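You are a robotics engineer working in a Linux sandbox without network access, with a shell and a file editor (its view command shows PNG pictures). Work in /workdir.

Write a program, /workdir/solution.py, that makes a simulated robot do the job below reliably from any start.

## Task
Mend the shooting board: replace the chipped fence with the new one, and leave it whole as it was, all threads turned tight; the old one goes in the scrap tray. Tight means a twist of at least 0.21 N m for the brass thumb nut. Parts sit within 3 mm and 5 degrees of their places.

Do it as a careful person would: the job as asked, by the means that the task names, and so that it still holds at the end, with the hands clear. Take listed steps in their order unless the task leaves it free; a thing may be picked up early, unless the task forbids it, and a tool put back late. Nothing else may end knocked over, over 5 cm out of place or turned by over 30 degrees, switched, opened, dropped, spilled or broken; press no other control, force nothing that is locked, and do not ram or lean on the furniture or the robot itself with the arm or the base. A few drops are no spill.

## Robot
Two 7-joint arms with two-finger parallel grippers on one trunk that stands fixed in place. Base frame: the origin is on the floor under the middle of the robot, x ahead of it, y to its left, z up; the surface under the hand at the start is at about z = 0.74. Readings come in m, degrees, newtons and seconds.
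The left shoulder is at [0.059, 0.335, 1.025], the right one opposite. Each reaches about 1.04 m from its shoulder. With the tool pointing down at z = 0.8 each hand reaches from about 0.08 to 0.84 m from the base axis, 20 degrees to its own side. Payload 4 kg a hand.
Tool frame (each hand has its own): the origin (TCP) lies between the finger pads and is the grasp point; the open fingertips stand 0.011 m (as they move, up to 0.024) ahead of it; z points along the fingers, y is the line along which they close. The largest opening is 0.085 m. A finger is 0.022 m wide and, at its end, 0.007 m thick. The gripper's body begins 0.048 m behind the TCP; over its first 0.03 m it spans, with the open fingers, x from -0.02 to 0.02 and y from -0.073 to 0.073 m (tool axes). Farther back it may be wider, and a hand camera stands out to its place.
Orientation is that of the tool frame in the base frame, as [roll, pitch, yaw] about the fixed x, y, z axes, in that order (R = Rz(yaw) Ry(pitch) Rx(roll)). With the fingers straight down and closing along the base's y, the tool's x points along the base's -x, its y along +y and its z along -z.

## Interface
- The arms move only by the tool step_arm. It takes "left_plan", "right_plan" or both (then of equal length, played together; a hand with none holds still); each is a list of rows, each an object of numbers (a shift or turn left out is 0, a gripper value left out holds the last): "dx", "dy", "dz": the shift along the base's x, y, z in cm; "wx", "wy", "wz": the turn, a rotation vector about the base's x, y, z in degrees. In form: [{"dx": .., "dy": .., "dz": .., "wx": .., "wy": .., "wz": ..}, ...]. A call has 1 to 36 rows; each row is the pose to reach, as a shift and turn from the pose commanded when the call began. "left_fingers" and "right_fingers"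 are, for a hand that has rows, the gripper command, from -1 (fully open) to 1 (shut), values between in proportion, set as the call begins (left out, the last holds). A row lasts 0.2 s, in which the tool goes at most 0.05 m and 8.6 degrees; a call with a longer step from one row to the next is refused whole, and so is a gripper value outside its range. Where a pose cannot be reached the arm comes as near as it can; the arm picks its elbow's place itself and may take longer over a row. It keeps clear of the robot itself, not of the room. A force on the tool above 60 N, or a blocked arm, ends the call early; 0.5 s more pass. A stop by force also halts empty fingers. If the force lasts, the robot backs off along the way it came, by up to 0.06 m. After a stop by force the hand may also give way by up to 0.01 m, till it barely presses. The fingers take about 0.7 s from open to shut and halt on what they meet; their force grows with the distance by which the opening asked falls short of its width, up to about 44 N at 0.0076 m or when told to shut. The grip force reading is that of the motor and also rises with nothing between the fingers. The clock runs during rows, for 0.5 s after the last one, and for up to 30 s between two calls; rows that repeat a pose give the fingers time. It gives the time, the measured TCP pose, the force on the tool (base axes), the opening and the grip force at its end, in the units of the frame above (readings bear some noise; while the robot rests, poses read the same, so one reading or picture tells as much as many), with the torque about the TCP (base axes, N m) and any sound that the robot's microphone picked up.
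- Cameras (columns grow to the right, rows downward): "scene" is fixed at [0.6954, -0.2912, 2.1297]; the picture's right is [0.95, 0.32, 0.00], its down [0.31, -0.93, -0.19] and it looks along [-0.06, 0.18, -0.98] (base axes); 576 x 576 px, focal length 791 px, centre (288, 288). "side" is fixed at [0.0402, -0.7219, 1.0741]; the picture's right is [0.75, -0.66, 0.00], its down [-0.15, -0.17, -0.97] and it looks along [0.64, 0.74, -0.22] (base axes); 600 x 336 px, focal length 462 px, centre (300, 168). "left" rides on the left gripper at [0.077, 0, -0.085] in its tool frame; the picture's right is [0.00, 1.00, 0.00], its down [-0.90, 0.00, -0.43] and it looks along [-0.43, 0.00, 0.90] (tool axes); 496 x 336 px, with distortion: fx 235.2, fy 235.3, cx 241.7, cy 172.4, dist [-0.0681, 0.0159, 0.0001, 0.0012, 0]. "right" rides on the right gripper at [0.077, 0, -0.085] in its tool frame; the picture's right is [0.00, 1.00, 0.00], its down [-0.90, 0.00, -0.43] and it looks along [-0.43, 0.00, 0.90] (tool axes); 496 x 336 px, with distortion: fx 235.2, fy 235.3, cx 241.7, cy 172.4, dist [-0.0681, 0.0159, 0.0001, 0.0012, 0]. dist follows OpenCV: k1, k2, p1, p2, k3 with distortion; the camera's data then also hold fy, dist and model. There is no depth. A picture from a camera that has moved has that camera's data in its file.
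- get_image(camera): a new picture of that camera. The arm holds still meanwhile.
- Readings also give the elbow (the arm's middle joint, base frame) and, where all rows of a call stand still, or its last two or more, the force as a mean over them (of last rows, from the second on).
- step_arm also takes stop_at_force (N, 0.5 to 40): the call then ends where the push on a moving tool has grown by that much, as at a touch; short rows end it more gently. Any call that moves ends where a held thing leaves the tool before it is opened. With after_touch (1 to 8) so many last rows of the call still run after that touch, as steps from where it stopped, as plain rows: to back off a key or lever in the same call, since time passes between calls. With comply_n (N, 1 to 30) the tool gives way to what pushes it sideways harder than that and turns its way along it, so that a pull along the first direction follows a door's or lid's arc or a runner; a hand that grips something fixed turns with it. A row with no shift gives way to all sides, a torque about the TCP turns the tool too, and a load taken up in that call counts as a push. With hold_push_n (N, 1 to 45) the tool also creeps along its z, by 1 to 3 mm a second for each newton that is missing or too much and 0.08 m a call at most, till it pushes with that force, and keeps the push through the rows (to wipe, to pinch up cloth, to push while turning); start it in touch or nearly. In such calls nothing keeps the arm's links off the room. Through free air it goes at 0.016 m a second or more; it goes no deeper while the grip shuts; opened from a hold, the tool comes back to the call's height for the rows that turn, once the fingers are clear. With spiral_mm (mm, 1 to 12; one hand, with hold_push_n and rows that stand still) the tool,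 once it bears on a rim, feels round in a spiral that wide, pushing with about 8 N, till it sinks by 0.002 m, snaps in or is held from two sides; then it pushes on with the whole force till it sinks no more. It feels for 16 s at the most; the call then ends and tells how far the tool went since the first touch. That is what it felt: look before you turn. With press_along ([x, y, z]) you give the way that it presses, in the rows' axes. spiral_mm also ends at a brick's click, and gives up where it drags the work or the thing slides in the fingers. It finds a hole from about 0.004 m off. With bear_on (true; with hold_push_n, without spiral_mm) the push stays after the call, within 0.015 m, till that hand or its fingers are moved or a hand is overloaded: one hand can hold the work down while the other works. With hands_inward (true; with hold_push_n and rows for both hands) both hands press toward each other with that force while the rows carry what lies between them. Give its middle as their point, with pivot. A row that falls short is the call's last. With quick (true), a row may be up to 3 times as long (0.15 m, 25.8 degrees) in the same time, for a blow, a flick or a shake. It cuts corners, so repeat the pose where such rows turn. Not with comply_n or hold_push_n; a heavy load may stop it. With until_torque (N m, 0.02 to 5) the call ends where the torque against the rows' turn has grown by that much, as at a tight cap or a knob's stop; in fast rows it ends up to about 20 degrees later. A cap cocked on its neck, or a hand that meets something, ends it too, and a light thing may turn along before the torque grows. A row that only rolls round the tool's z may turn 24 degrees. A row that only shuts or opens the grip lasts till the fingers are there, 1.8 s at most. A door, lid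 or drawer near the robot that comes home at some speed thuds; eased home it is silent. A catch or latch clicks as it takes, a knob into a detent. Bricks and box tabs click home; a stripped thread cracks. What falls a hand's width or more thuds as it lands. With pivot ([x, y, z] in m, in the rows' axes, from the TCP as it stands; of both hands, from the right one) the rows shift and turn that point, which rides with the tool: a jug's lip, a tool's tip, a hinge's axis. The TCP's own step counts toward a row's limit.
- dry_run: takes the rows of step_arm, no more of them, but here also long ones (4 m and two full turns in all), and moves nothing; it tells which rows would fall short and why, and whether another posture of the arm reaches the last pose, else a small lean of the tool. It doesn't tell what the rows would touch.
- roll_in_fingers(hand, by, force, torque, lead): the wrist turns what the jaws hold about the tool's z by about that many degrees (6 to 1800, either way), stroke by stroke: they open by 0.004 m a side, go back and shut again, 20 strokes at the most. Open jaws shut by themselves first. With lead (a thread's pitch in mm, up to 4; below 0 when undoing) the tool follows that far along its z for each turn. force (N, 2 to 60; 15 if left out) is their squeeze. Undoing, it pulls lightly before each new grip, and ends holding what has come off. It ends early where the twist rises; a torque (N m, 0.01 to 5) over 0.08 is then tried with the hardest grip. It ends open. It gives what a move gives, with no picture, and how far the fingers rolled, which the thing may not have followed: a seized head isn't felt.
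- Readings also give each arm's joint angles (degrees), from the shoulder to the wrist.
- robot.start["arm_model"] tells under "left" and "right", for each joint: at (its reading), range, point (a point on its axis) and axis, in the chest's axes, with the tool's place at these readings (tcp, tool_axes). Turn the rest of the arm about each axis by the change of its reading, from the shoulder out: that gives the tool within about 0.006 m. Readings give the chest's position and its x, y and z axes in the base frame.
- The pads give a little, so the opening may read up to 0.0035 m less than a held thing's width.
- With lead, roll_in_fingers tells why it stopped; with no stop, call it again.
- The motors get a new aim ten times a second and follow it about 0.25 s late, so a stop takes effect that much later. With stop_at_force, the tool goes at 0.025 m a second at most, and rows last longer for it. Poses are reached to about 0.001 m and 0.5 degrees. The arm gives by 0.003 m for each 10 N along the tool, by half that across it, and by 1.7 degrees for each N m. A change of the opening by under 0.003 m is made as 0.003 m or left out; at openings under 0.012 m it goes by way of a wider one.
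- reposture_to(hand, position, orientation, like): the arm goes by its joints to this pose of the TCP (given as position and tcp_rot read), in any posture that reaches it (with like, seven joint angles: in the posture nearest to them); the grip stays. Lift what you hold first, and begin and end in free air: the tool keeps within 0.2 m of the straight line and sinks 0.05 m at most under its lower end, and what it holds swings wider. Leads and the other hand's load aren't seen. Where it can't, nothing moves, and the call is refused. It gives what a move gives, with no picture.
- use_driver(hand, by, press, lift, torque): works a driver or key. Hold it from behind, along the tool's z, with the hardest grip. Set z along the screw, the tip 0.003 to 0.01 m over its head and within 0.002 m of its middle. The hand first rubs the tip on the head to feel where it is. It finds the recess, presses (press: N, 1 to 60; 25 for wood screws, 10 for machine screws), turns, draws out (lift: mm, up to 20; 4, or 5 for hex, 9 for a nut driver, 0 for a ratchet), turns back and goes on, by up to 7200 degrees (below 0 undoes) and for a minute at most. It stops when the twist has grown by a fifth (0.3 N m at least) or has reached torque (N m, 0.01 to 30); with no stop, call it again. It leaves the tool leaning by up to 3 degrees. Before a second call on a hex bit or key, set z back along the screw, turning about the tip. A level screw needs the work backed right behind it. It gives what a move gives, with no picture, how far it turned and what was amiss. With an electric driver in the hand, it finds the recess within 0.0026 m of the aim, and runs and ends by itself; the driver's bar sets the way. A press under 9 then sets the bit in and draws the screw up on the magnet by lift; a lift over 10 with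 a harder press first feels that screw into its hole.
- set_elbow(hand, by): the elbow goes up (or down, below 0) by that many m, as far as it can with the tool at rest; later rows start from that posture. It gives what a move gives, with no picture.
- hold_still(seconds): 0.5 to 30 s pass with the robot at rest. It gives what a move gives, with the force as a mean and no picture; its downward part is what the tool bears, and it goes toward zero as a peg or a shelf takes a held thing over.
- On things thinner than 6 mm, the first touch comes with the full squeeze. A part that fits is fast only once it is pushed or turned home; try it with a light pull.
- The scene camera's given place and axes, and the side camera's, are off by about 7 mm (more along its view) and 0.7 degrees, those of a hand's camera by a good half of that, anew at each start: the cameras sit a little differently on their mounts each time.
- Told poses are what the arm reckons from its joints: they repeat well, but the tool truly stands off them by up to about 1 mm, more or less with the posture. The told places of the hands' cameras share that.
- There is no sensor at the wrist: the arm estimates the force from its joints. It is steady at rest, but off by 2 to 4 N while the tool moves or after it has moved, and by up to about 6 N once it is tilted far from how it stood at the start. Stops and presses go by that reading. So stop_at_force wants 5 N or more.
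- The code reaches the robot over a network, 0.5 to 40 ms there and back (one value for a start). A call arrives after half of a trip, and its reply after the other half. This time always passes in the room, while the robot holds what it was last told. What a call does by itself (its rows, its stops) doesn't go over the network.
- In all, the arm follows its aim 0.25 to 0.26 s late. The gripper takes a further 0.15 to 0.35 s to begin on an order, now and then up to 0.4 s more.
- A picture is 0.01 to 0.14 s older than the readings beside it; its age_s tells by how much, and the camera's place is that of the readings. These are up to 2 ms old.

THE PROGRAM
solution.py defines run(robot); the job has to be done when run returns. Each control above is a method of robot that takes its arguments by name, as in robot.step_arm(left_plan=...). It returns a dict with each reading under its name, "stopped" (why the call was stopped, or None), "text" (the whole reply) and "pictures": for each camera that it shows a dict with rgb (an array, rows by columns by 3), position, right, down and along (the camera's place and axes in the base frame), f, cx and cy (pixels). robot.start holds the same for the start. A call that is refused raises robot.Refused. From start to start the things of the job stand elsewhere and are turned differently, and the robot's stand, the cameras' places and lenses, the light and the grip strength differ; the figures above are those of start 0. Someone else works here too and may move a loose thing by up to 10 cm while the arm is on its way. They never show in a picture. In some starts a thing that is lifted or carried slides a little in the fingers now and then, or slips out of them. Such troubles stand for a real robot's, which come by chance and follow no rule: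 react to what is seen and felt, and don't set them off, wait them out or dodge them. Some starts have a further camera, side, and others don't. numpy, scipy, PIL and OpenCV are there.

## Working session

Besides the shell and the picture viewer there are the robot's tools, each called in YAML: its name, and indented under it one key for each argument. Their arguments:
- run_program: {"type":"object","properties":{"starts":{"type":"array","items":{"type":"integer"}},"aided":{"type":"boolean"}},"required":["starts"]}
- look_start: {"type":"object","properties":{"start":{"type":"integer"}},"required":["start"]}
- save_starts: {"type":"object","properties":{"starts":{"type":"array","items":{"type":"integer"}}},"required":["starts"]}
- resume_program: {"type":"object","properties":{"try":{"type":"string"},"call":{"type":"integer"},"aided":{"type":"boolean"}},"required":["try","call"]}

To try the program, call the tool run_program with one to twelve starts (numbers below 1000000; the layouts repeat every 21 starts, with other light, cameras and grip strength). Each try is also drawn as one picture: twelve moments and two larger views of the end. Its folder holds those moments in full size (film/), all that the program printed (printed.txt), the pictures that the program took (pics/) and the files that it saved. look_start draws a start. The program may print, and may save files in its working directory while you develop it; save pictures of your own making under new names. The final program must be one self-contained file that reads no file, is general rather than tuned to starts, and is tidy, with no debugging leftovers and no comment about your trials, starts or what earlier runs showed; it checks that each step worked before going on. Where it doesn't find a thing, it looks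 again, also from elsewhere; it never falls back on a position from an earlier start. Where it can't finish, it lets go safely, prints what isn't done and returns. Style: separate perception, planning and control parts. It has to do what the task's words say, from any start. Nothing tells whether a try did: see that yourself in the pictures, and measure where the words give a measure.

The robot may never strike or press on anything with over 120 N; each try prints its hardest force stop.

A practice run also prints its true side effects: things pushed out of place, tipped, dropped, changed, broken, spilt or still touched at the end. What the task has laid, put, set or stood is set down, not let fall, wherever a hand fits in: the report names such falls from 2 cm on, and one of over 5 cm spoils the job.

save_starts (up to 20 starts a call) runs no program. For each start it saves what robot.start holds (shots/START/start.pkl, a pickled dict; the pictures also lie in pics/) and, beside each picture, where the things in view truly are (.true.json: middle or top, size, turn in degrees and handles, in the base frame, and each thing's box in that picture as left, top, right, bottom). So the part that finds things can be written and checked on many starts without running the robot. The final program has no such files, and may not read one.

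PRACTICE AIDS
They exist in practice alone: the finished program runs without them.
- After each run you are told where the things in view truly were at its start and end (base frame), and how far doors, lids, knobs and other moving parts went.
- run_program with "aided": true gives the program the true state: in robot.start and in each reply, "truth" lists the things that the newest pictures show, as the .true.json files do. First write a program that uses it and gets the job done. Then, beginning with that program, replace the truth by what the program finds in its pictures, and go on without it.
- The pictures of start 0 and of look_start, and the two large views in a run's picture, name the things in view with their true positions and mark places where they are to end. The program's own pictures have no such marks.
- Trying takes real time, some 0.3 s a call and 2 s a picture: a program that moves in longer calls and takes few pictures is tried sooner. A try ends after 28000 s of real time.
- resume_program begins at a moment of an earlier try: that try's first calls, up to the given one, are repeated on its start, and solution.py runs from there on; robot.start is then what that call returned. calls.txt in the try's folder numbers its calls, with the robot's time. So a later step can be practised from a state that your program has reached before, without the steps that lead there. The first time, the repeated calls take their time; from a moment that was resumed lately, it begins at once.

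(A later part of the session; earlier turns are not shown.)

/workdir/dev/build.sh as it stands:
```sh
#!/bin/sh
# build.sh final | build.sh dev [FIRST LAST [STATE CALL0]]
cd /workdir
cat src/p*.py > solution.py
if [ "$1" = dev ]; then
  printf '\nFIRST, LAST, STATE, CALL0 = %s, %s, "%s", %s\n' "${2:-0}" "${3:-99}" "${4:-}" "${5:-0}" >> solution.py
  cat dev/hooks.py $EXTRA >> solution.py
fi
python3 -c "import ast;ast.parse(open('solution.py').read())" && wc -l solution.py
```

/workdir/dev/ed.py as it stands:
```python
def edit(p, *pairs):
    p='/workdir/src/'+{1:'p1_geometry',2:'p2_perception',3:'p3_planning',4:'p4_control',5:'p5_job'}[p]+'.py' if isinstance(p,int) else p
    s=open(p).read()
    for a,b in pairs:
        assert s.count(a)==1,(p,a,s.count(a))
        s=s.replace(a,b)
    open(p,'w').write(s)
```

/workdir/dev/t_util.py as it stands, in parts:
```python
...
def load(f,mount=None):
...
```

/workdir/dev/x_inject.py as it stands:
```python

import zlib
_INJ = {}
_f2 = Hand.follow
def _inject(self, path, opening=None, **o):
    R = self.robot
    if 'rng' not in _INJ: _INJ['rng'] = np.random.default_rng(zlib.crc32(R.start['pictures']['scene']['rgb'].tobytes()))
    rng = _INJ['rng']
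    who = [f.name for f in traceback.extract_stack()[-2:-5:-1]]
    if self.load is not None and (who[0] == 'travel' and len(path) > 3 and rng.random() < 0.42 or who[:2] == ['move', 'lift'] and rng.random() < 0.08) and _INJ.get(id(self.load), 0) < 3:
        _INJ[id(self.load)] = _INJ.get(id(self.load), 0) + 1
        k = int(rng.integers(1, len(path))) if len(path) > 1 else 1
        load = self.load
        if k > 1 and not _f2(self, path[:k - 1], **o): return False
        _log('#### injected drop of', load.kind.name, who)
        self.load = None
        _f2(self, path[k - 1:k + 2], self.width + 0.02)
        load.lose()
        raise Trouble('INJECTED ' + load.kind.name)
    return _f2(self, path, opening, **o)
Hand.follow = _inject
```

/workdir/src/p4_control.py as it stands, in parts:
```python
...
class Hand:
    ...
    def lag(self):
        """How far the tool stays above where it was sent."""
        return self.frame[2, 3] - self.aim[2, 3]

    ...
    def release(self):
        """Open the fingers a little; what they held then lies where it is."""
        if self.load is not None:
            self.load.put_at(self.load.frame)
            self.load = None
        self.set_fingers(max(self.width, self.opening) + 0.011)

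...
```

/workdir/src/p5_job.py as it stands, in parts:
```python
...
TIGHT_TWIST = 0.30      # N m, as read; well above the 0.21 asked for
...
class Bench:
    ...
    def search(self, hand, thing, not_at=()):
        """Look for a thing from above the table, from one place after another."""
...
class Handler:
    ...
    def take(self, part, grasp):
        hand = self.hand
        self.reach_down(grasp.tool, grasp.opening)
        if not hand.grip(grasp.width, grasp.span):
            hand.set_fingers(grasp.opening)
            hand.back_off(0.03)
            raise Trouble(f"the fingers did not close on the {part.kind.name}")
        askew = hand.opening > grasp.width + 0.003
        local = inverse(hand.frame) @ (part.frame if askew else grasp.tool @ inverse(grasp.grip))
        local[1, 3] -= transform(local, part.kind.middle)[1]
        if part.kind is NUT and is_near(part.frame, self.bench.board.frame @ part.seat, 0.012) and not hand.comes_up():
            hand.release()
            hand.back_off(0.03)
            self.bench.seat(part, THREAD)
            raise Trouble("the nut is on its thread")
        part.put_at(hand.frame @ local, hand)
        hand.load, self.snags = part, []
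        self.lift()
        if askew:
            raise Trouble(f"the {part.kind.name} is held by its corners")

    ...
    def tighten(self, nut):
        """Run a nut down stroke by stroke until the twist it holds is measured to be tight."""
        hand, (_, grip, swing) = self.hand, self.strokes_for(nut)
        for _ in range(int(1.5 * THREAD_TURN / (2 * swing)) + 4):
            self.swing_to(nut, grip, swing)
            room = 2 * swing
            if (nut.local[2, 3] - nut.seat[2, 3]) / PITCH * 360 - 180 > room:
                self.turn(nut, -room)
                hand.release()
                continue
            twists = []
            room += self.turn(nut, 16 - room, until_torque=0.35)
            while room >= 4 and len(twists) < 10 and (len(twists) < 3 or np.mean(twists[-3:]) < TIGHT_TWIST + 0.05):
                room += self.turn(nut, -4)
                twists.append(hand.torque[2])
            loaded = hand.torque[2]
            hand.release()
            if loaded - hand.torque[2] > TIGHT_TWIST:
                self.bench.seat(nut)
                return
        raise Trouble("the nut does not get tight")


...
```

```bash
cd /workdir; cat > dev/t40.py <<'E'
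import sys,re,glob
import numpy as np
def wrap(a,p=360): return (a+p/2)%p-p/2
for d in sorted(sum([glob.glob(f'runs/{p}_*') for p in sys.argv[1:]],[])):
    L=open(d+'/log.txt').read().split('\n')
    secs=[];cur=None
    for l in L:
        if l.startswith('===='):
            cur=[l];secs.append(cur)
        elif cur is not None: cur.append(l)
    lastpic=[l for l in L if ' PIC ' in l][-1]
    nuts=re.findall(r'nut\[(-?\d+),(-?\d+),(-?\d+)\]/(-?\d+)/(\S+)',lastpic)
    nuts=sorted([tuple(map(float,n)) for n in nuts])
    for s in secs:
        if 'tighten' not in s[0] or any(l.startswith('!!!!') for l in s): continue
        far='far' in s[0]
        pics=[l for l in s if ' PIC ' in l]
        if not pics: continue
        held=max([tuple(map(float,n)) for n in re.findall(r'nut\[(-?\d+),(-?\d+),(-?\d+)\]/(-?\d+)/(\S+)',pics[-1])] or [(0,0,0,0,0)],key=lambda n:n[2])
        i0=s.index(pics[-1]);h=None;tot=0;tz=[];lag=[]
        for l in s[i0:]:
            m=re.search(r'^\s*\d+ \d+s r (\S+) n(\d+) p\[([^\]]+)\] h(\S+) e\[([^\]]+)\].*Tz(\S+)',l)
            if not m: continue
            who,hh=m[1],float(m[4]); n=int(m[2])
            if h is not None and (who.startswith('turn<') or who.startswith('start_thread')):
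                dd=wrap(hh-h)
                if dd>10: dd-=360
                tot+=dd
                if n==1: tz.append(float(m[6])); lag.append(float(m[5].split(',')[5]))
                else: tz=[];lag=[]
            h=hh
        fin=nuts[-1 if far else 0] if len(nuts)==2 else None
        print(d[5:],'far ' if far else 'near','yaw0',held[3],'turn',tot,'pred',wrap(held[3]+tot),'final',fin and fin[3],'z',fin and fin[2],'tz',tz,'lag',lag)
E
python3 dev/t40.py 033
```

```text
033_start74 far  yaw0 28.0 turn -2221.0 pred -33.0 final -9.0 z 818.0 tz [0.45, 0.43, 0.47] lag [1.4, 1.4, 1.4]
033_start74 near yaw0 29.0 turn -2196.0 pred -7.0 final 7.0 z 818.0 tz [0.23, 0.27, 0.35, 0.48] lag [0.8, 1.0, 1.0, 1.1]
033_start75 far  yaw0 26.0 turn -2205.0 pred -19.0 final 5.0 z 818.0 tz [0.18, 0.07, 0.12, 0.22, 0.26, 0.08, -0.17, -0.02, -0.11, 0.18] lag [0.3, 0.7, 0.7, 1.0, 0.8, 0.8, 0.5, 0.7, 0.4, 1.0]
033_start75 near yaw0 29.0 turn -2201.0 pred -12.0 final 4.0 z 818.0 tz [0.37, 0.41, 0.35] lag [1.7, 1.9, 2.1]
033_start76 far  yaw0 -80.0 turn -2195.0 pred -115.0 final -101.0 z 818.0 tz [0.15, 0.22, 0.49, 0.44] lag [0.7, 0.7, 0.9, 1.1]
033_start76 near yaw0 32.0 turn -2178.0 pred 14.0 final 8.0 z 818.0 tz [0.31, 0.36, 0.43] lag [0.9, 1.1, 1.2]
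033_start77 far  yaw0 23.0 turn -2221.0 pred -38.0 final 1.0 z 818.0 tz [0.62, 0.71, 0.57] lag [1.3, 1.3, 1.2]
033_start77 near yaw0 33.0 turn -2190.0 pred 3.0 final 14.0 z 818.0 tz [0.27, 0.44, 0.48] lag [0.8, 0.8, 1.1]
033_start78 far  yaw0 38.0 turn -2201.0 pred -3.0 final 15.0 z 818.0 tz [0.35, 0.56, 0.48] lag [1.3, 1.2, 1.3]
033_start78 near yaw0 33.0 turn -2186.0 pred 7.0 final 9.0 z 818.0 tz [0.45, 0.53, 0.48] lag [1.3, 1.3, 1.3]
033_start79 far  yaw0 -80.0 turn -2175.0 pred -95.0 final -94.0 z 818.0 tz [-0.22, -0.2, -0.05, 0.19] lag [-0.0, 0.1, 0.1, 0.5]
033_start79 near yaw0 30.0 turn -2226.0 pred -36.0 final 5.0 z 818.0 tz [0.33, 0.36, 0.29, 0.27, 0.1, 0.12, -0.05, -0.2, 0.12, 0.29] lag [1.9, 1.9, 1.7, 1.5, 1.1, 1.5, 1.3, 0.8, 1.4, 2.0]
033_start80 far  yaw0 -67.0 turn -2202.0 pred -109.0 final -88.0 z 818.0 tz [0.38, 0.35, 0.21, 0.16, 0.19, 0.38, 0.69] lag [1.2, 1.1, 0.7, 0.8, 0.9, 1.3, 1.3]
033_start80 near yaw0 35.0 turn -2196.0 pred -1.0 final 14.0 z 818.0 tz [0.35, 0.35, 0.53] lag [1.0, 1.3, 1.1]
033_start81 far  yaw0 34.0 turn -2200.0 pred -6.0 final 12.0 z 818.0 tz [0.56, 0.44, 0.62] lag [1.3, 1.3, 1.3]
033_start81 near yaw0 33.0 turn -2185.0 pred 8.0 final 14.0 z 818.0 tz [0.49, 0.37, 0.3] lag [1.4, 1.1, 1.1]
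033_start82 far  yaw0 34.0 turn -2266.0 pred -72.0 final 9.0 z 818.0 tz [0.4, 0.47, 0.27] lag [2.0, 1.7, 1.3]
033_start82 near yaw0 31.0 turn -2219.0 pred -28.0 final 6.0 z 818.0 tz [0.3, 0.28, 0.34, 0.09, 0.25, -0.01, -0.14, -0.05, 0.45, 0.37] lag [1.4, 1.5, 1.4, 1.4, 1.0, 0.8, 0.7, 0.7, 1.5, 1.5]
033_start83 far  yaw0 21.0 turn -2269.0 pred -88.0 final -41.0 z 818.0 tz [0.43, 0.48, 0.62] lag [0.7, 0.8, 1.2]
033_start83 near yaw0 33.0 turn -2203.0 pred -10.0 final 7.0 z 818.0 tz [0.56, 0.58, 0.38] lag [1.6, 1.6, 1.3]
033_start84 far  yaw0 66.0 turn -2259.0 pred -33.0 final 43.0 z 818.0 tz [0.72, 0.51, 0.4] lag [1.4, 1.3, 1.0]
033_start84 near yaw0 37.0 turn -2248.0 pred -51.0 final 13.0 z 818.0 tz [0.44, 0.15, 0.24, 0.27, -0.07, 0.22, 0.47, 0.49] lag [1.2, 0.5, 0.9, 0.5, 0.2, 0.6, 1.3, 1.2]
033_start85 far  yaw0 2.0 turn -2227.0 pred -65.0 final -21.0 z 818.0 tz [0.46, 0.53, 0.43] lag [1.5, 1.7, 1.5]
033_start85 near yaw0 34.0 turn -2204.0 pred -10.0 final 10.0 z 818.0 tz [0.63, 0.56, 0.67] lag [1.4, 1.4, 1.8]
```

```bash
cd /workdir; python3 - <<'E'
exec(open('/workdir/dev/ed.py').read())
edit(5,('''            loaded = hand.torque[2]
            hand.release()
            if loaded - hand.torque[2] > TIGHT_TWIST:
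''','''            hand.release()
            tight = np.array(twists) - hand.torque[2] > TIGHT_TWIST
            if tight.sum() >= 2 and tight[-1]:
'''),('''"""Run a nut down stroke by stroke until the twist it holds is measured to be tight."""''','''"""Run a nut down stroke by stroke until the twist it holds is measured, twice over, to be tight."""'''))
E
sed -n '/def tighten/,/does not get tight/p' src/p5_job.py; EXTRA=dev/x_inject.py dev/build.sh dev
```

```text
    def tighten(self, nut):
        """Run a nut down stroke by stroke until the twist it holds is measured, twice over, to be tight."""
        hand, (_, grip, swing) = self.hand, self.strokes_for(nut)
        for _ in range(int(1.5 * THREAD_TURN / (2 * swing)) + 4):
            self.swing_to(nut, grip, swing)
            room = 2 * swing
            if (nut.local[2, 3] - nut.seat[2, 3]) / PITCH * 360 - 180 > room:
                self.turn(nut, -room)
                hand.release()
                continue
            twists = []
            room += self.turn(nut, 16 - room, until_torque=0.35)
            while room >= 4 and len(twists) < 10 and (len(twists) < 3 or np.mean(twists[-3:]) < TIGHT_TWIST + 0.05):
                room += self.turn(nut, -4)
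                twists.append(hand.torque[2])
            hand.release()
            tight = np.array(twists) - hand.torque[2] > TIGHT_TWIST
            if tight.sum() >= 2 and tight[-1]:
                self.bench.seat(nut)
                return
        raise Trouble("the nut does not get tight")
1888 solution.py
```

run_program:
  starts: [86,87,88,89,90,91,92,93,94,95,96,97]
  aided: true

```text
start 86: the program ran to its end; ended at 1099 s after 615 calls; force stops 0; side effects: none; picture: runs/034_start86/film.png
truly, at the start (base frame, m): new fence middle [0.532, -0.393, 0.752], turned -137.0 degrees; clamping bar middle [0.62, -0.135, 0.803], turned -90.0 degrees; brass thumb nut middle [0.57, -0.135, 0.818], turned -90.0 degrees; brass thumb nut middle [0.67, -0.135, 0.818], turned -90.0 degrees; chipped fence middle [0.62, -0.135, 0.784], turned -90.0 degrees; scrap tray top [0.595, 0.197, 0.746], turned -90.0 degrees; scrap tray middle [0.595, 0.197, 0.756], turned -90.0 degrees; shooting board middle [0.59, -0.065, 0.781], turned -90.0 degrees
truly, at the end (base frame, m): new fence middle [0.62, -0.135, 0.784], turned -90.0 degrees; clamping bar middle [0.621, -0.135, 0.803], turned -89.0 degrees; brass thumb nut middle [0.57, -0.135, 0.818], turned 10.0 degrees; brass thumb nut middle [0.67, -0.135, 0.818], turned -68.0 degrees; chipped fence middle [0.595, 0.197, 0.758], turned -90.0 degrees; scrap tray top [0.595, 0.197, 0.746], turned -90.0 degrees; scrap tray middle [0.595, 0.197, 0.756], turned -90.0 degrees; shooting board middle [0.59, -0.065, 0.781], turned -90.0 degrees
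Trouble: INJECTED thumb nut.
Trouble: INJECTED chipped fence.
Trouble: INJECTED clamping bar.
Trouble: INJECTED thumb nut.
Trouble: INJECTED thumb nut.
Trouble: INJECTED thumb nut.
The board is mended.
sim 1098.7 calls 615 real 1266

start 87: the program ran to its end; ended at 1451 s after 823 calls; force stops 0; side effects: none; picture: runs/034_start87/film.png
truly, at the start (base frame, m): new fence middle [0.747, -0.285, 0.752], turned -112.0 degrees; clamping bar middle [0.72, -0.085, 0.803], turned -90.0 degrees; brass thumb nut middle [0.67, -0.085, 0.818], turned -90.0 degrees; brass thumb nut middle [0.77, -0.085, 0.818], turned -90.0 degrees; chipped fence middle [0.72, -0.085, 0.784], turned -90.0 degrees; scrap tray top [0.695, 0.247, 0.746], turned -90.0 degrees; scrap tray middle [0.695, 0.247, 0.756], turned -90.0 degrees; shooting board middle [0.69, -0.015, 0.781], turned -90.0 degrees
truly, at the end (base frame, m): new fence middle [0.721, -0.086, 0.784], turned 90.0 degrees; clamping bar middle [0.72, -0.086, 0.803], turned 90.0 degrees; brass thumb nut middle [0.671, -0.085, 0.818], turned 14.0 degrees; brass thumb nut middle [0.771, -0.085, 0.818], turned 142.0 degrees; chipped fence middle [0.695, 0.247, 0.758], turned -97.0 degrees; scrap tray top [0.695, 0.247, 0.746], turned -90.0 degrees; scrap tray middle [0.695, 0.247, 0.756], turned -90.0 degrees
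Trouble: INJECTED chipped fence.
Trouble: INJECTED chipped fence.
Trouble: INJECTED new fence.
Trouble: INJECTED new fence.
Trouble: INJECTED clamping bar.
Trouble: INJECTED clamping bar.
Trouble: INJECTED thumb nut.
Trouble: INJECTED thumb nut.
Trouble: the right hand did not get to where it was sent.
Trouble: the right hand did not get to where it was sent.
Trouble: INJECTED thumb nut.
Trouble: INJECTED thumb nut.
The board is mended.
sim 1451.0 calls 823 real 1567

start 88: the program ran to its end; ended at 1069 s after 564 calls; force stops 0; side effects: none; picture: runs/034_start88/film.png
truly, at the start (base frame, m): new fence middle [0.457, -0.234, 0.752], turned -60.0 degrees; clamping bar middle [0.62, -0.035, 0.803], turned -90.0 degrees; brass thumb nut middle [0.57, -0.035, 0.818], turned -90.0 degrees; brass thumb nut middle [0.67, -0.035, 0.818], turned -90.0 degrees; chipped fence middle [0.62, -0.035, 0.784], turned -90.0 degrees; scrap tray top [0.595, 0.297, 0.746], turned -90.0 degrees; scrap tray middle [0.595, 0.297, 0.756], turned -90.0 degrees; shooting board middle [0.59, 0.035, 0.781], turned -90.0 degrees; shooting board leaflet middle [0.851, 0.105, 0.873], turned -96.0 degrees
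truly, at the end (base frame, m): new fence middle [0.619, -0.036, 0.784], turned -90.0 degrees; clamping bar middle [0.619, -0.036, 0.803], turned -91.0 degrees; brass thumb nut middle [0.569, -0.036, 0.818], turned 157.0 degrees; brass thumb nut middle [0.669, -0.036, 0.818], turned 14.0 degrees; chipped fence middle [0.595, 0.296, 0.758], turned 90.0 degrees; scrap tray top [0.595, 0.297, 0.746], turned -90.0 degrees; scrap tray middle [0.595, 0.297, 0.756], turned -90.0 degrees
Trouble: INJECTED thumb nut.
Trouble: INJECTED clamping bar.
Trouble: INJECTED clamping bar.
Trouble: INJECTED clamping bar.
Trouble: INJECTED chipped fence.
Trouble: the chipped fence is held by its corners.
Trouble: INJECTED thumb nut.
Trouble: INJECTED thumb nut.
The board is mended.
sim 1069.1 calls 564 real 1168

start 89: the program ran to its end; ended at 1161 s after 635 calls; force stops 0; side effects: none; picture: runs/034_start89/film.png
truly, at the start (base frame, m): new fence middle [0.557, -0.276, 0.752], turned 65.0 degrees; clamping bar middle [0.62, -0.035, 0.803], turned -90.0 degrees; brass thumb nut middle [0.57, -0.035, 0.818], turned -90.0 degrees; brass thumb nut middle [0.67, -0.035, 0.818], turned -90.0 degrees; chipped fence middle [0.62, -0.035, 0.784], turned -90.0 degrees; scrap tray top [0.595, 0.297, 0.746], turned -90.0 degrees; shooting board middle [0.59, 0.035, 0.781], turned -90.0 degrees; scrap tray middle [0.595, 0.297, 0.756], turned -90.0 degrees
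truly, at the end (base frame, m): new fence middle [0.62, -0.035, 0.784], turned 90.0 degrees; clamping bar middle [0.619, -0.035, 0.803], turned -90.0 degrees; brass thumb nut middle [0.57, -0.035, 0.818], turned -161.0 degrees; brass thumb nut middle [0.67, -0.035, 0.818], turned -37.0 degrees; chipped fence middle [0.596, 0.297, 0.758], turned -90.0 degrees; scrap tray top [0.595, 0.297, 0.746], turned -90.0 degrees; scrap tray middle [0.595, 0.297, 0.756], turned -90.0 degrees
Trouble: INJECTED clamping bar.
Trouble: INJECTED clamping bar.
Trouble: INJECTED clamping bar.
Trouble: INJECTED chipped fence.
Trouble: INJECTED chipped fence.
Trouble: the chipped fence left the fingers.
Trouble: INJECTED chipped fence.
Trouble: INJECTED new fence.
Trouble: INJECTED thumb nut.
Trouble: INJECTED thumb nut.
Trouble: INJECTED thumb nut.
Trouble: INJECTED thumb nut.
Trouble: INJECTED thumb nut.
Trouble: INJECTED thumb nut.
The board is mended.
sim 1161.3 calls 635 real 1316

start 90: the program ran to its end; ended at 1339 s after 777 calls; force stops 0; side effects: none; picture: runs/034_start90/film.png
truly, at the start (base frame, m): new fence middle [0.617, -0.373, 0.752], turned 32.0 degrees; clamping bar middle [0.72, -0.135, 0.803], turned -90.0 degrees; brass thumb nut middle [0.67, -0.135, 0.818], turned -90.0 degrees; brass thumb nut middle [0.77, -0.135, 0.818], turned -90.0 degrees; chipped fence middle [0.72, -0.135, 0.784], turned -90.0 degrees; scrap tray top [0.695, 0.197, 0.746], turned -90.0 degrees; scrap tray middle [0.695, 0.197, 0.756], turned -90.0 degrees; shooting board middle [0.69, -0.065, 0.781], turned -90.0 degrees
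truly, at the end (base frame, m): new fence middle [0.72, -0.135, 0.784], turned -90.0 degrees; clamping bar middle [0.721, -0.135, 0.803], turned 89.0 degrees; brass thumb nut middle [0.67, -0.135, 0.818], turned -82.0 degrees; brass thumb nut middle [0.77, -0.135, 0.818], turned -99.0 degrees; chipped fence middle [0.695, 0.198, 0.758], turned -90.0 degrees; scrap tray top [0.695, 0.197, 0.746], turned -90.0 degrees; scrap tray middle [0.695, 0.197, 0.756], turned -90.0 degrees
Trouble: INJECTED chipped fence.
Trouble: INJECTED new fence.
Trouble: INJECTED new fence.
Trouble: INJECTED new fence.
Trouble: the new fence is held by its corners.
Trouble: INJECTED clamping bar.
Trouble: INJECTED clamping bar.
Trouble: INJECTED clamping bar.
Trouble: INJECTED thumb nut.
Trouble: INJECTED thumb nut.
Trouble: INJECTED thumb nut.
Trouble: INJECTED thumb nut.
Trouble: INJECTED thumb nut.
The board is mended.
sim 1339.4 calls 777 real 1450

start 91: the program ran to its end; ended at 1079 s after 586 calls; force stops 0; side effects: none; picture: runs/034_start91/film.png
truly, at the start (base frame, m): new fence middle [0.742, -0.245, 0.752], turned -82.0 degrees; clamping bar middle [0.62, -0.035, 0.803], turned -90.0 degrees; brass thumb nut middle [0.57, -0.035, 0.818], turned -90.0 degrees; brass thumb nut middle [0.67, -0.035, 0.818], turned -90.0 degrees; chipped fence middle [0.62, -0.035, 0.784], turned -90.0 degrees; scrap tray top [0.595, 0.297, 0.746], turned -90.0 degrees; shooting board middle [0.59, 0.035, 0.781], turned -90.0 degrees; scrap tray middle [0.595, 0.297, 0.756], turned -90.0 degrees
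truly, at the end (base frame, m): new fence middle [0.619, -0.035, 0.784], turned -90.0 degrees; clamping bar middle [0.619, -0.035, 0.803], turned -90.0 degrees; brass thumb nut middle [0.57, -0.035, 0.818], turned 7.0 degrees; brass thumb nut middle [0.67, -0.035, 0.818], turned 18.0 degrees; chipped fence middle [0.596, 0.297, 0.758], turned 90.0 degrees; scrap tray top [0.595, 0.297, 0.746], turned -90.0 degrees; scrap tray middle [0.595, 0.297, 0.756], turned -90.0 degrees
Trouble: INJECTED chipped fence.
Trouble: INJECTED chipped fence.
Trouble: INJECTED chipped fence.
Trouble: INJECTED new fence.
Trouble: INJECTED new fence.
Trouble: INJECTED new fence.
Trouble: INJECTED thumb nut.
Trouble: INJECTED thumb nut.
The board is mended.
sim 1078.8 calls 586 real 1203

start 92: the program ran to its end; ended at 1058 s after 594 calls; force stops 0; side effects: none; picture: runs/034_start92/film.png
truly, at the start (base frame, m): new fence middle [0.578, -0.348, 0.752], turned 25.0 degrees; clamping bar middle [0.67, -0.135, 0.803], turned -90.0 degrees; brass thumb nut middle [0.62, -0.135, 0.818], turned -90.0 degrees; brass thumb nut middle [0.72, -0.135, 0.818], turned -90.0 degrees; chipped fence middle [0.67, -0.135, 0.784], turned -90.0 degrees; scrap tray top [0.645, 0.197, 0.746], turned -90.0 degrees; scrap tray middle [0.645, 0.197, 0.756], turned -90.0 degrees; shooting board middle [0.64, -0.065, 0.781], turned -90.0 degrees
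truly, at the end (base frame, m): new fence middle [0.67, -0.135, 0.784], turned -90.0 degrees; clamping bar middle [0.67, -0.136, 0.803], turned -90.0 degrees; brass thumb nut middle [0.619, -0.135, 0.818], turned -21.0 degrees; brass thumb nut middle [0.719, -0.136, 0.818], turned -25.0 degrees; chipped fence middle [0.645, 0.197, 0.758], turned -90.0 degrees; scrap tray top [0.645, 0.197, 0.746], turned -90.0 degrees; scrap tray middle [0.645, 0.197, 0.756], turned -90.0 degrees
Trouble: INJECTED thumb nut.
Trouble: INJECTED new fence.
Trouble: INJECTED new fence.
Trouble: INJECTED clamping bar.
Trouble: INJECTED clamping bar.
The board is mended.
sim 1058.3 calls 594 real 1160

start 93: the program ran to its end; ended at 1109 s after 619 calls; force stops 0; side effects: none; picture: runs/034_start93/film.png
truly, at the start (base frame, m): new fence middle [0.553, -0.356, 0.752], turned 20.0 degrees; clamping bar middle [0.72, -0.135, 0.803], turned -90.0 degrees; brass thumb nut middle [0.67, -0.135, 0.818], turned -90.0 degrees; brass thumb nut middle [0.77, -0.135, 0.818], turned -90.0 degrees; chipped fence middle [0.72, -0.135, 0.784], turned -90.0 degrees; scrap tray top [0.695, 0.197, 0.746], turned -90.0 degrees; scrap tray middle [0.695, 0.197, 0.756], turned -90.0 degrees; shooting board middle [0.69, -0.065, 0.781], turned -90.0 degrees
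truly, at the end (base frame, m): new fence middle [0.719, -0.136, 0.784], turned 89.0 degrees; clamping bar middle [0.719, -0.136, 0.803], turned -90.0 degrees; brass thumb nut middle [0.669, -0.136, 0.818], turned 162.0 degrees; brass thumb nut middle [0.769, -0.136, 0.818], turned 14.0 degrees; chipped fence middle [0.696, 0.198, 0.758], turned -106.0 degrees; scrap tray top [0.695, 0.197, 0.746], turned -90.0 degrees; scrap tray middle [0.695, 0.197, 0.756], turned -90.0 degrees
Trouble: INJECTED thumb nut.
Trouble: INJECTED chipped fence.
Trouble: INJECTED chipped fence.
Trouble: the chipped fence left the fingers.
Trouble: INJECTED chipped fence.
Trouble: INJECTED thumb nut.
Trouble: INJECTED thumb nut.
The board is mended.
sim 1109.1 calls 619 real 1272

start 94: the program ran to its end; ended at 1054 s after 610 calls; force stops 0; side effects: none; picture: runs/034_start94/film.png
truly, at the start (base frame, m): new fence middle [0.568, -0.2, 0.752], turned 71.0 degrees; clamping bar middle [0.67, 0.015, 0.803], turned -90.0 degrees; brass thumb nut middle [0.62, 0.015, 0.818], turned -90.0 degrees; brass thumb nut middle [0.72, 0.015, 0.818], turned -90.0 degrees; chipped fence middle [0.67, 0.015, 0.784], turned -90.0 degrees; scrap tray top [0.645, 0.347, 0.746], turned -90.0 degrees; scrap tray middle [0.645, 0.347, 0.756], turned -90.0 degrees; shooting board middle [0.64, 0.085, 0.781], turned -90.0 degrees; shooting board leaflet middle [0.875, 0.034, 0.873], turned -90.0 degrees
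truly, at the end (base frame, m): new fence middle [0.669, 0.014, 0.784], turned 90.0 degrees; clamping bar middle [0.669, 0.015, 0.803], turned -90.0 degrees; brass thumb nut middle [0.619, 0.015, 0.818], turned 0.0 degrees; brass thumb nut middle [0.719, 0.015, 0.818], turned -62.0 degrees; chipped fence middle [0.645, 0.346, 0.758], turned -90.0 degrees; scrap tray top [0.645, 0.347, 0.746], turned -90.0 degrees; scrap tray middle [0.645, 0.347, 0.756], turned -90.0 degrees
Trouble: INJECTED thumb nut.
Trouble: INJECTED thumb nut.
Trouble: INJECTED chipped fence.
The board is mended.
sim 1054.4 calls 610 real 1198

start 95: the program ran to its end; ended at 1041 s after 571 calls; force stops 0; side effects: none; picture: runs/034_start95/film.png
truly, at the start (base frame, m): new fence middle [0.727, -0.436, 0.752], turned -170.0 degrees; clamping bar middle [0.67, -0.185, 0.803], turned -90.0 degrees; brass thumb nut middle [0.62, -0.185, 0.818], turned -90.0 degrees; brass thumb nut middle [0.72, -0.185, 0.818], turned -90.0 degrees; chipped fence middle [0.67, -0.185, 0.784], turned -90.0 degrees; scrap tray top [0.645, 0.147, 0.746], turned -90.0 degrees; scrap tray middle [0.645, 0.147, 0.756], turned -90.0 degrees; shooting board middle [0.64, -0.115, 0.781], turned -90.0 degrees
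truly, at the end (base frame, m): new fence middle [0.67, -0.185, 0.784], turned -90.0 degrees; clamping bar middle [0.669, -0.185, 0.803], turned 90.0 degrees; brass thumb nut middle [0.62, -0.185, 0.818], turned 5.0 degrees; brass thumb nut middle [0.72, -0.185, 0.818], turned -56.0 degrees; chipped fence middle [0.646, 0.146, 0.758], turned -108.0 degrees; scrap tray top [0.645, 0.147, 0.746], turned -90.0 degrees; scrap tray middle [0.645, 0.147, 0.756], turned -90.0 degrees; shooting board middle [0.64, -0.115, 0.781], turned -90.0 degrees
Trouble: INJECTED thumb nut.
Trouble: INJECTED chipped fence.
Trouble: INJECTED chipped fence.
Trouble: INJECTED clamping bar.
Trouble: INJECTED clamping bar.
Trouble: INJECTED clamping bar.
Trouble: INJECTED thumb nut.
The board is mended.
sim 1041.0 calls 571 real 1234

start 96: the program ran to its end; ended at 1043 s after 564 calls; force stops 0; side effects: none; picture: runs/034_start96/film.png
truly, at the start (base frame, m): new fence middle [0.781, -0.425, 0.752], turned -158.0 degrees; clamping bar middle [0.72, -0.185, 0.803], turned -90.0 degrees; brass thumb nut middle [0.67, -0.185, 0.818], turned -90.0 degrees; brass thumb nut middle [0.77, -0.185, 0.818], turned -90.0 degrees; chipped fence middle [0.72, -0.185, 0.784], turned -90.0 degrees; scrap tray top [0.695, 0.147, 0.746], turned -90.0 degrees; scrap tray middle [0.695, 0.147, 0.756], turned -90.0 degrees; shooting board middle [0.69, -0.115, 0.781], turned -90.0 degrees
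truly, at the end (base frame, m): new fence middle [0.718, -0.186, 0.784], turned -91.0 degrees; clamping bar middle [0.718, -0.186, 0.803], turned -90.0 degrees; brass thumb nut middle [0.668, -0.186, 0.818], turned 5.0 degrees; brass thumb nut middle [0.768, -0.187, 0.818], turned -146.0 degrees; chipped fence middle [0.697, 0.15, 0.758], turned -109.0 degrees; scrap tray top [0.695, 0.147, 0.746], turned -90.0 degrees
Trouble: INJECTED thumb nut.
Trouble: INJECTED thumb nut.
Trouble: INJECTED chipped fence.
Trouble: INJECTED chipped fence.
Trouble: INJECTED chipped fence.
Trouble: INJECTED clamping bar.
Trouble: INJECTED thumb nut.
The board is mended.
sim 1043.2 calls 564 real 1201

start 97: the program ran to its end; ended at 1105 s after 613 calls; force stops 0; side effects: none; picture: runs/034_start97/film.png
truly, at the start (base frame, m): new fence middle [0.597, -0.207, 0.752], turned 91.0 degrees; clamping bar middle [0.67, -0.035, 0.803], turned -90.0 degrees; brass thumb nut middle [0.62, -0.035, 0.818], turned -90.0 degrees; brass thumb nut middle [0.72, -0.035, 0.818], turned -90.0 degrees; chipped fence middle [0.67, -0.035, 0.784], turned -90.0 degrees; scrap tray top [0.645, 0.297, 0.746], turned -90.0 degrees; scrap tray middle [0.645, 0.297, 0.756], turned -90.0 degrees; shooting board middle [0.64, 0.035, 0.781], turned -90.0 degrees
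truly, at the end (base frame, m): new fence middle [0.667, -0.036, 0.784], turned -91.0 degrees; clamping bar middle [0.667, -0.037, 0.803], turned -91.0 degrees; brass thumb nut middle [0.618, -0.036, 0.818], turned 8.0 degrees; brass thumb nut middle [0.718, -0.037, 0.818], turned -106.0 degrees; chipped fence middle [0.646, 0.311, 0.758], turned -102.0 degrees; scrap tray top [0.645, 0.297, 0.746], turned -90.0 degrees; scrap tray middle [0.645, 0.297, 0.756], turned -90.0 degrees
Trouble: INJECTED thumb nut.
Trouble: INJECTED chipped fence.
Trouble: INJECTED chipped fence.
Trouble: INJECTED chipped fence.
Trouble: INJECTED new fence.
Trouble: INJECTED new fence.
Trouble: INJECTED new fence.
The board is mended.
sim 1105.2 calls 613 real 1257
```

```bash
cd /workdir; for s in 96 97 87; do echo "--- $s"; python3 - runs/034_start$s/log.txt <<'E'
import sys,re
last=None;step=''
for l in open(sys.argv[1]):
    if l.startswith('===='): step=l.strip()
    m=re.search(r'^\s*(\d+) PIC.*board(\[[^\]]+\]/\S+)',l)
    if m and m[2]!=last: print(m[1],m[2],step); last=m[2]
E
done; python3 dev/t40.py 034
```

```text
--- 96
4 [690,-115,781]/-90/0 ==== find the board, the scrap tray and the new fence at call 0 t=0 real=0
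137 [689,-115,781]/-90/0 ==== take off the far nut at call 70 t=183 real=248
481 [688,-116,781]/-91/0 ==== screw on and tighten the near nut at call 479 t=866 real=1023
--- 97
4 [640,35,781]/-90/0 ==== find the board, the scrap tray and the new fence at call 0 t=0 real=0
527 [639,34,781]/-91/0 ==== screw on and tighten the near nut at call 525 t=928 real=1057
607 [638,34,781]/-91/0 ==== check the mended board at call 605 t=1092 real=1246
--- 87
4 [690,-15,781]/-90/0 ==== find the board, the scrap tray and the new fence at call 0 t=0 real=0
733 [691,-15,781]/-90/0 ==== screw on and tighten the near nut at call 731 t=1258 real=1344
034_start86 far  yaw0 -46.0 turn 0 pred -46.0 final -68.0 z 818.0 tz [] lag []
034_start86 near yaw0 35.0 turn 0 pred 35.0 final 10.0 z 818.0 tz [] lag []
034_start87 far  yaw0 165.0 turn 0 pred 165.0 final 142.0 z 818.0 tz [] lag []
034_start87 near yaw0 37.0 turn 0 pred 37.0 final 14.0 z 818.0 tz [] lag []
034_start88 far  yaw0 37.0 turn 0 pred 37.0 final 14.0 z 818.0 tz [] lag []
034_start88 near yaw0 -179.0 turn 0 pred -179.0 final 157.0 z 818.0 tz [] lag []
034_start89 far  yaw0 -17.0 turn 0 pred -17.0 final -37.0 z 818.0 tz [] lag []
034_start89 near yaw0 -139.0 turn 0 pred -139.0 final -161.0 z 818.0 tz [] lag []
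034_start90 far  yaw0 -75.0 turn 0 pred -75.0 final -99.0 z 818.0 tz [] lag []
034_start90 near yaw0 -57.0 turn 0 pred -57.0 final -82.0 z 818.0 tz [] lag []
034_start91 far  yaw0 42.0 turn 0 pred 42.0 final 18.0 z 818.0 tz [] lag []
034_start91 near yaw0 31.0 turn 0 pred 31.0 final 7.0 z 818.0 tz [] lag []
034_start92 far  yaw0 1.0 turn 0 pred 1.0 final -25.0 z 818.0 tz [] lag []
034_start92 near yaw0 4.0 turn 0 pred 4.0 final -21.0 z 818.0 tz [] lag []
034_start93 far  yaw0 30.0 turn 0 pred 30.0 final 14.0 z 818.0 tz [] lag []
034_start93 near yaw0 -174.0 turn 0 pred -174.0 final 162.0 z 818.0 tz [] lag []
034_start94 far  yaw0 -37.0 turn 0 pred -37.0 final -62.0 z 818.0 tz [] lag []
034_start94 near yaw0 24.0 turn 0 pred 24.0 final 0.0 z 818.0 tz [] lag []
034_start95 far  yaw0 -32.0 turn 0 pred -32.0 final -56.0 z 818.0 tz [] lag []
034_start95 near yaw0 30.0 turn 0 pred 30.0 final 5.0 z 818.0 tz [] lag []
034_start96 far  yaw0 -123.0 turn 0 pred -123.0 final -146.0 z 818.0 tz [] lag []
034_start96 near yaw0 29.0 turn 0 pred 29.0 final 5.0 z 818.0 tz [] lag []
034_start97 far  yaw0 -81.0 turn 0 pred -81.0 final -106.0 z 818.0 tz [] lag []
034_start97 near yaw0 33.0 turn 0 pred 33.0 final 8.0 z 818.0 tz [] lag []
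```

```bash
cd /workdir; cat > dev/t41.py <<'E'
import sys,re,glob,pickle
import numpy as np
for d in sorted(sum([glob.glob(f'runs/{p}_*') for p in sys.argv[1:]],[])):
    L=open(d+'/log.txt').read().split('\n')
    marks=[(int(re.search(r'at call (\d+)',l)[1]),l) for l in L if l.startswith('====')]
    def board_after(n):
        for f in sorted(glob.glob(d+'/p0*.pkl')):
            if int(f.split('/')[-1][1:5])>n:
                t=[t for t in pickle.load(open(f,'rb'))[0].get('truth',[]) if t['name']=='shooting board']
                if t: return np.array([*t[0]['centre'][:2]])*1e3,t[0]['yaw']
        return np.full(2,np.nan),np.nan
    first=lambda key: next((n for n,l in marks if key in l),9999)
    B=[board_after(n) for n in (0,first('tighten the far'),first('tighten the near'),first('check the'))]
    strokes={'far':[],'near':[]};cur=None;tz=[]
    for l in L:
        if l.startswith('===='): cur='far' if 'tighten the far' in l else 'near' if 'tighten the near' in l else None
        m=re.search(r'^\s*\d+ \d+s r (\S+) n(\d+) .*Tz(\S+)',l)
        if not m or not cur: continue
        if 'turn<tighten' in m[1] and m[2]=='1': tz.append(float(m[3]))
        if 'set_fingers<release' in m[1]:
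            if tz and max(tz)-float(m[3])>0.25: strokes[cur].append(len(tz))
            tz=[]
    print(d[5:],' '.join(f'({b[0][0]-B[0][0][0]:.1f},{b[0][1]-B[0][0][1]:.1f},{b[1]-B[0][1]:.1f})' for b in B[1:]),strokes)
E
python3 dev/t41.py 033 034; awk '/^==== screw on and tighten the far/{p=1} /^==== check/{p=0} p' runs/034_start97/log.txt | grep -E "tighten|====" | sed -E 's/ q\[[^]]*\]//; s/_inject<//' | cut -c1-190 | grep -E "n1 |stopped|====" | grep -v "Tz-0.[0-3][0-9]* o4" | head -80
```

```text
033_start74 (0.0,0.0,0.0) (0.0,0.0,0.0) (-1.0,0.0,0.0) {'far': [3], 'near': [4]}
033_start75 (0.0,0.0,0.0) (0.0,0.0,0.0) (0.0,0.0,0.0) {'far': [10], 'near': [3]}
033_start76 (0.0,0.0,0.0) (0.0,0.0,0.0) (0.0,0.0,0.0) {'far': [4], 'near': [3]}
033_start77 (0.0,0.0,0.0) (0.0,0.0,0.0) (0.0,-1.0,0.0) {'far': [3], 'near': [3]}
033_start78 (0.0,0.0,0.0) (0.0,0.0,0.0) (0.0,0.0,0.0) {'far': [3], 'near': [3]}
033_start79 (0.0,0.0,0.0) (0.0,-1.0,0.0) (-1.0,-1.0,0.0) {'far': [4], 'near': [10]}
033_start80 (0.0,0.0,0.0) (0.0,0.0,0.0) (0.0,0.0,0.0) {'far': [7], 'near': [3]}
033_start81 (0.0,0.0,0.0) (0.0,0.0,0.0) (0.0,0.0,0.0) {'far': [3], 'near': [3]}
033_start82 (0.0,0.0,0.0) (0.0,0.0,0.0) (0.0,0.0,0.0) {'far': [10, 10, 3], 'near': [10]}
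033_start83 (0.0,0.0,0.0) (0.0,0.0,0.0) (-1.0,-1.0,0.0) {'far': [3, 3, 3], 'near': [3]}
033_start84 (0.0,0.0,0.0) (0.0,0.0,0.0) (0.0,0.0,0.0) {'far': [4, 3, 3, 3], 'near': [3, 3, 8]}
033_start85 (0.0,0.0,0.0) (-1.0,0.0,0.0) (-1.0,0.0,0.0) {'far': [3, 3], 'near': [3]}
034_start86 (0.0,0.0,0.0) (0.0,0.0,0.0) (0.0,0.0,0.0) {'far': [3], 'near': [3]}
034_start87 (0.0,0.0,0.0) (1.0,0.0,0.0) (1.0,0.0,0.0) {'far': [3], 'near': [3]}
034_start88 (0.0,0.0,0.0) (-1.0,-1.0,0.0) (-1.0,-1.0,0.0) {'far': [3], 'near': [3]}
034_start89 (0.0,0.0,0.0) (0.0,0.0,0.0) (0.0,0.0,0.0) {'far': [3], 'near': [3]}
034_start90 (0.0,0.0,0.0) (0.0,0.0,0.0) (0.0,0.0,0.0) {'far': [6, 3], 'near': [3]}
034_start91 (0.0,0.0,0.0) (0.0,0.0,0.0) (0.0,0.0,0.0) {'far': [4], 'near': [3]}
034_start92 (0.0,0.0,0.0) (0.0,0.0,0.0) (0.0,-1.0,0.0) {'far': [3], 'near': [6, 3]}
034_start93 (-1.0,-1.0,0.0) (-1.0,-1.0,0.0) (-1.0,-1.0,0.0) {'far': [3], 'near': [3]}
034_start94 (0.0,0.0,0.0) (0.0,0.0,0.0) (0.0,0.0,0.0) {'far': [10, 10, 8], 'near': [3]}
034_start95 (0.0,0.0,0.0) (0.0,0.0,0.0) (0.0,0.0,0.0) {'far': [3, 3, 3, 8], 'near': [4, 3]}
034_start96 (-1.0,0.0,0.0) (-2.0,-1.0,-1.0) (-2.0,-1.0,-1.0) {'far': [3], 'near': [4]}
034_start97 (0.0,0.0,0.0) (-1.0,-1.0,-1.0) (-2.0,-1.0,-1.0) {'far': [4, 10], 'near': [3]}
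==== screw on and tighten the far nut at call 418 t=723 real=829
 498 891s r turn<tighten n1 p[715.2,-34.8,839.7] h-34 e[-0.0,0.1,0.8,0.2,0.1,-0.0] F[-2.1,-0.6,0.0] Tz-0.06 o30.1/38  
 499 892s r turn<tighten n1 p[715.4,-34.6,839.7] h-38 e[0.0,-0.0,0.8,0.3,0.2,-0.2] F[-3.5,0.0,1.0] Tz-0.06 o30.1/38  
 500 892s r turn<tighten n1 p[715.4,-34.5,839.6] h-41 e[-0.2,-0.1,0.8,0.3,0.2,0.2] F[-2.4,-0.3,2.9] Tz0.03 o30.1/38  
 501 893s r turn<tighten n1 p[715.5,-34.2,839.6] h-46 e[-0.1,0.1,0.8,0.2,-0.1,-0.2] F[-2.8,-0.7,1.3] Tz-0.05 o30.1/38  
 506 907s r turn<tighten n1 p[714.6,-34.5,839.3] h-34 e[-0.1,0.0,0.9,0.2,0.2,0.1] F[-2.6,1.9,-2.1] Tz0.01 o29.2/38  
 507 908s r turn<tighten n1 p[714.8,-34.3,839.3] h-38 e[0.0,-0.0,0.9,0.1,0.0,-0.1] F[-1.8,-0.3,0.3] Tz0.04 o29.2/38  
 508 909s r turn<tighten n1 p[715.0,-34.1,839.5] h-42 e[0.0,-0.0,1.1,0.2,0.1,-0.0] F[-2.7,0.4,1.1] Tz0.1 o29.2/38  
 509 909s r turn<tighten n1 p[715.3,-34.1,839.5] h-45 e[0.1,-0.2,1.1,0.3,0.3,0.4] F[-2.4,-0.6,0.2] Tz0.26 o29.2/37  
 513 917s r turn<tighten n16 p[716.7,-39.3,838.5] h60 e[0.6,1.1,0.1,0.3,0.1,0.2] F[0.5,2.5,0.7] Tz-0.22 o29.2/38  stopped in row 6 (right hand): the torque grew by the amount asked; the comm
 514 918s r turn<tighten n1 p[716.7,-38.9,838.5] h57 e[0.2,0.3,0.1,0.2,-0.1,1.5] F[0.1,-1.0,0.6] Tz0.54 o29.2/38  
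 515 920s r turn<tighten n1 p[717.2,-38.3,838.6] h53 e[0.6,0.5,0.2,0.1,-0.2,1.1] F[3.8,0.9,0.7] Tz0.15 o29.5/38  
 516 920s r turn<tighten n1 p[717.4,-37.9,838.5] h49 e[0.3,0.3,0.1,0.1,-0.1,1.1] F[1.1,-0.1,0.4] Tz0.28 o30.1/38  
 517 921s r turn<tighten n1 p[717.9,-37.1,838.3] h45 e[0.6,0.7,-0.1,0.1,-0.2,1.1] F[2.3,0.0,-0.2] Tz0.02 o30.1/38  
 518 922s r turn<tighten n1 p[718.2,-36.9,838.3] h41 e[0.3,0.2,-0.1,0.1,-0.0,1.0] F[1.4,-1.7,0.1] Tz0.01 o30.1/38  
 519 923s r turn<tighten n1 p[718.5,-36.3,838.4] h37 e[0.3,0.6,0.0,-0.2,-0.1,0.9] F[2.1,0.5,0.5] Tz0.04 o29.5/38  
 520 923s r turn<tighten n1 p[718.7,-36.3,838.3] h33 e[0.2,0.0,-0.1,0.0,-0.2,1.0] F[3.4,-0.7,0.8] Tz0.07 o29.2/38  
 521 924s r turn<tighten n1 p[719.8,-35.8,838.2] h29 e[1.1,0.5,-0.2,0.0,-0.1,1.3] F[4.3,0.3,1.5] Tz0.19 o28.8/38  
 522 925s r turn<tighten n1 p[720.5,-35.4,838.1] h25 e[0.6,0.5,-0.3,0.1,-0.2,1.5] F[1.2,-0.6,0.9] Tz0.31 o29.2/38  
 523 926s r turn<tighten n1 p[720.9,-35.4,838.0] h21 e[0.3,0.2,-0.4,0.1,-0.4,1.4] F[3.8,-1.9,-1.7] Tz0.33 o29.5/38  
==== screw on and tighten the near nut at call 525 t=928 real=1057
 593 1072s r turn<tighten n1 p[617.6,-35.8,837.5] h-80 e[0.1,-0.0,0.3,0.0,-0.2,0.2] F[0.8,-0.3,-1.2] Tz0.0 o29.5/38  
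 594 1072s r turn<tighten n1 p[617.6,-35.8,837.5] h-84 e[-0.0,-0.0,0.3,0.0,-0.2,0.2] F[1.0,1.6,-0.2] Tz-0.02 o29.5/38  
 595 1073s r turn<tighten n1 p[617.6,-35.8,837.5] h-88 e[-0.0,-0.0,0.4,0.0,-0.2,0.3] F[1.2,1.1,2.5] Tz-0.08 o29.5/37  
 596 1074s r turn<tighten n1 p[617.7,-35.8,837.4] h269 e[0.1,-0.0,0.3,-0.0,-0.2,0.4] F[1.7,0.9,-0.1] Tz-0.05 o29.5/38  
 600 1087s r turn<tighten n28 p[617.4,-36.2,836.8] h-30 e[0.2,0.0,0.1,0.1,-0.3,-0.1] F[1.0,2.2,1.8] Tz-0.05 o29.2/38  stopped in row 23 (right hand): the torque grew by the amount asked; the
 601 1088s r turn<tighten n1 p[617.4,-36.1,836.8] h-33 e[-0.0,0.1,0.1,0.1,-0.3,0.7] F[1.0,1.6,1.9] Tz0.33 o29.2/38  
 602 1088s r turn<tighten n1 p[617.4,-36.1,836.7] h-37 e[-0.0,-0.0,0.0,0.0,-0.3,1.1] F[1.2,-0.1,4.3] Tz0.25 o29.2/38  
 603 1089s r turn<tighten n1 p[617.4,-36.1,836.6] h-41 e[-0.0,-0.0,-0.1,-0.1,-0.2,1.3] F[2.2,-0.6,1.2] Tz0.5 o29.2/38  
```

```bash
cd /workdir; dev/build.sh final; python3 -m pyflakes solution.py 2>&1 | head; awk 'length>120{print FILENAME": "FNR": "length}' solution.py; grep -nE "open\(|pickle|truth|DEBUG|TODO|start [0-9]|trial|import " solution.py; python3 - <<'E'
import ast,re,collections
src=open('/workdir/solution.py').read()
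tree=ast.parse(src)
names=collections.Counter(re.findall(r'[A-Za-z_][A-Za-z_0-9]*',src))
for n in ast.walk(tree):
    if isinstance(n,(ast.FunctionDef,ast.ClassDef)) and names[n.name]<2: print('unused def',n.name)
    if isinstance(n,ast.Attribute) and isinstance(n.ctx,ast.Store) and names[n.attr]<2: print('unused attr',n.attr)
for n in tree.body:
    if isinstance(n,ast.Assign):
        for t in ast.walk(n):
            if isinstance(t,ast.Name) and isinstance(t.ctx,ast.Store) and names[t.id]<2: print('unused const',t.id)
for f in ast.walk(tree):
    if isinstance(f,ast.FunctionDef):
        st={x.id for x in ast.walk(f) if isinstance(x,ast.Name) and isinstance(x.ctx,ast.Store)}|{a.arg for a in f.args.args}
        ld={x.id for x in ast.walk(f) if isinstance(x,ast.Name) and isinstance(x.ctx,ast.Load)}
        u=st-ld-{'_','self'}
        if u: print('unused local',f.name,u)
E
grep -n "#" solution.py | grep -v "====" | cut -c1-150
```

```text
1789 solution.py
python3.13: No module named pyflakes
6:import contextlib
7:import functools
8:import itertools
10:import cv2
11:import numpy as np
12:from scipy.optimize import least_squares
13:from scipy.spatial import ConvexHull
14:from scipy.spatial.transform import Rotation
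594:        trials = [(fit_pose(view, kind, guess, spread, others), guess) for guess in guesses]
595:        trials.sort(key=lambda trial: -trial[0].lengthwise_support)
596:        fits += [fit for fit, _ in trials]
598:                 for _, guess in trials[:3] for share in (-0.08, -0.04, 0.04, 0.08)]
17:# Geometry
19:# A pose is a 4 x 4 matrix. A thing's frame lies in the middle of its underside, z up, x along a fence.
208:# Perception
211:# Surfaces as log brightness, log red/green and log green/blue, each less that of the table top.
222:GLARING = ("wood", "white", "pale", "brass")    # bright or shiny enough to be overexposed
227:STUD_LINE = (0.03, -0.07)    # the middle between the studs, in the board's frame
232:COLLAR = 0.006               # height of the narrow collar under a thumb nut's head
233:NUT_TILTS = (0, 46, 90, 180)    # a nut rests upright, on collar and rim, on its rim or upside down
338:        red, green, blue = np.moveaxis((self.rgb / 255) ** GAMMA, 2, 0)    # blur moves no edge in linear light
348:        errors[glare] = np.maximum(errors[glare], 0) * (0, 1, 1)    # glare only ever takes colour away
566:    if kind is not NUT and fit.frame[2, 2] < 0:    # a block is the same either way up
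630:# Planning
632:# A hand's heading is the direction of its camera side. It is kept near the direction away from the
633:# shoulder, where the last joint has room both ways. Leaning tips the fingers toward the heading, which
634:# brings the wrist back within reach. A grip is the tool's pose in the frame of what it holds.
636:CLEAR_Z = TABLE_Z + 0.107    # nothing on the board stands higher
637:GRIP_DEPTH = 0.016           # from the TCP to the middle of what the pads touch
638:GRIP_SINK = 0.009            # how far the fingertips reach below a thing's middle, where there is room
689:        across = max(0.0, 0.15 - wrist[1] * np.sign(self.shoulder[1]))    # the trunk is in the way there
891:# Control
1090:# The job
1093:THREAD_TURN = 2160.0    # from a tight nut to one that lies loose on its stud's tip
1095:TIGHT_TWIST = 0.30      # N m, as read; well above the 0.21 asked for
1096:PARKING_X = 0.38        # an idle hand waits this far ahead, in line with its shoulder
1266:    # ---- Looking ------------------------------------------------------------------------------------
1335:    # ---- Taking and putting down --------------------------------------------------------------------
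1519:    # ---- Onto the studs -----------------------------------------------------------------------------
1574:    # ---- Threads ------------------------------------------------------------------------------------
1610:        elif abs(angle) > 80:    # the stud makes the hand turn about its true place
1727:        for place in (bench.old.frame, floor):    # held askew, it cannot fall into the gap beside the tray
```

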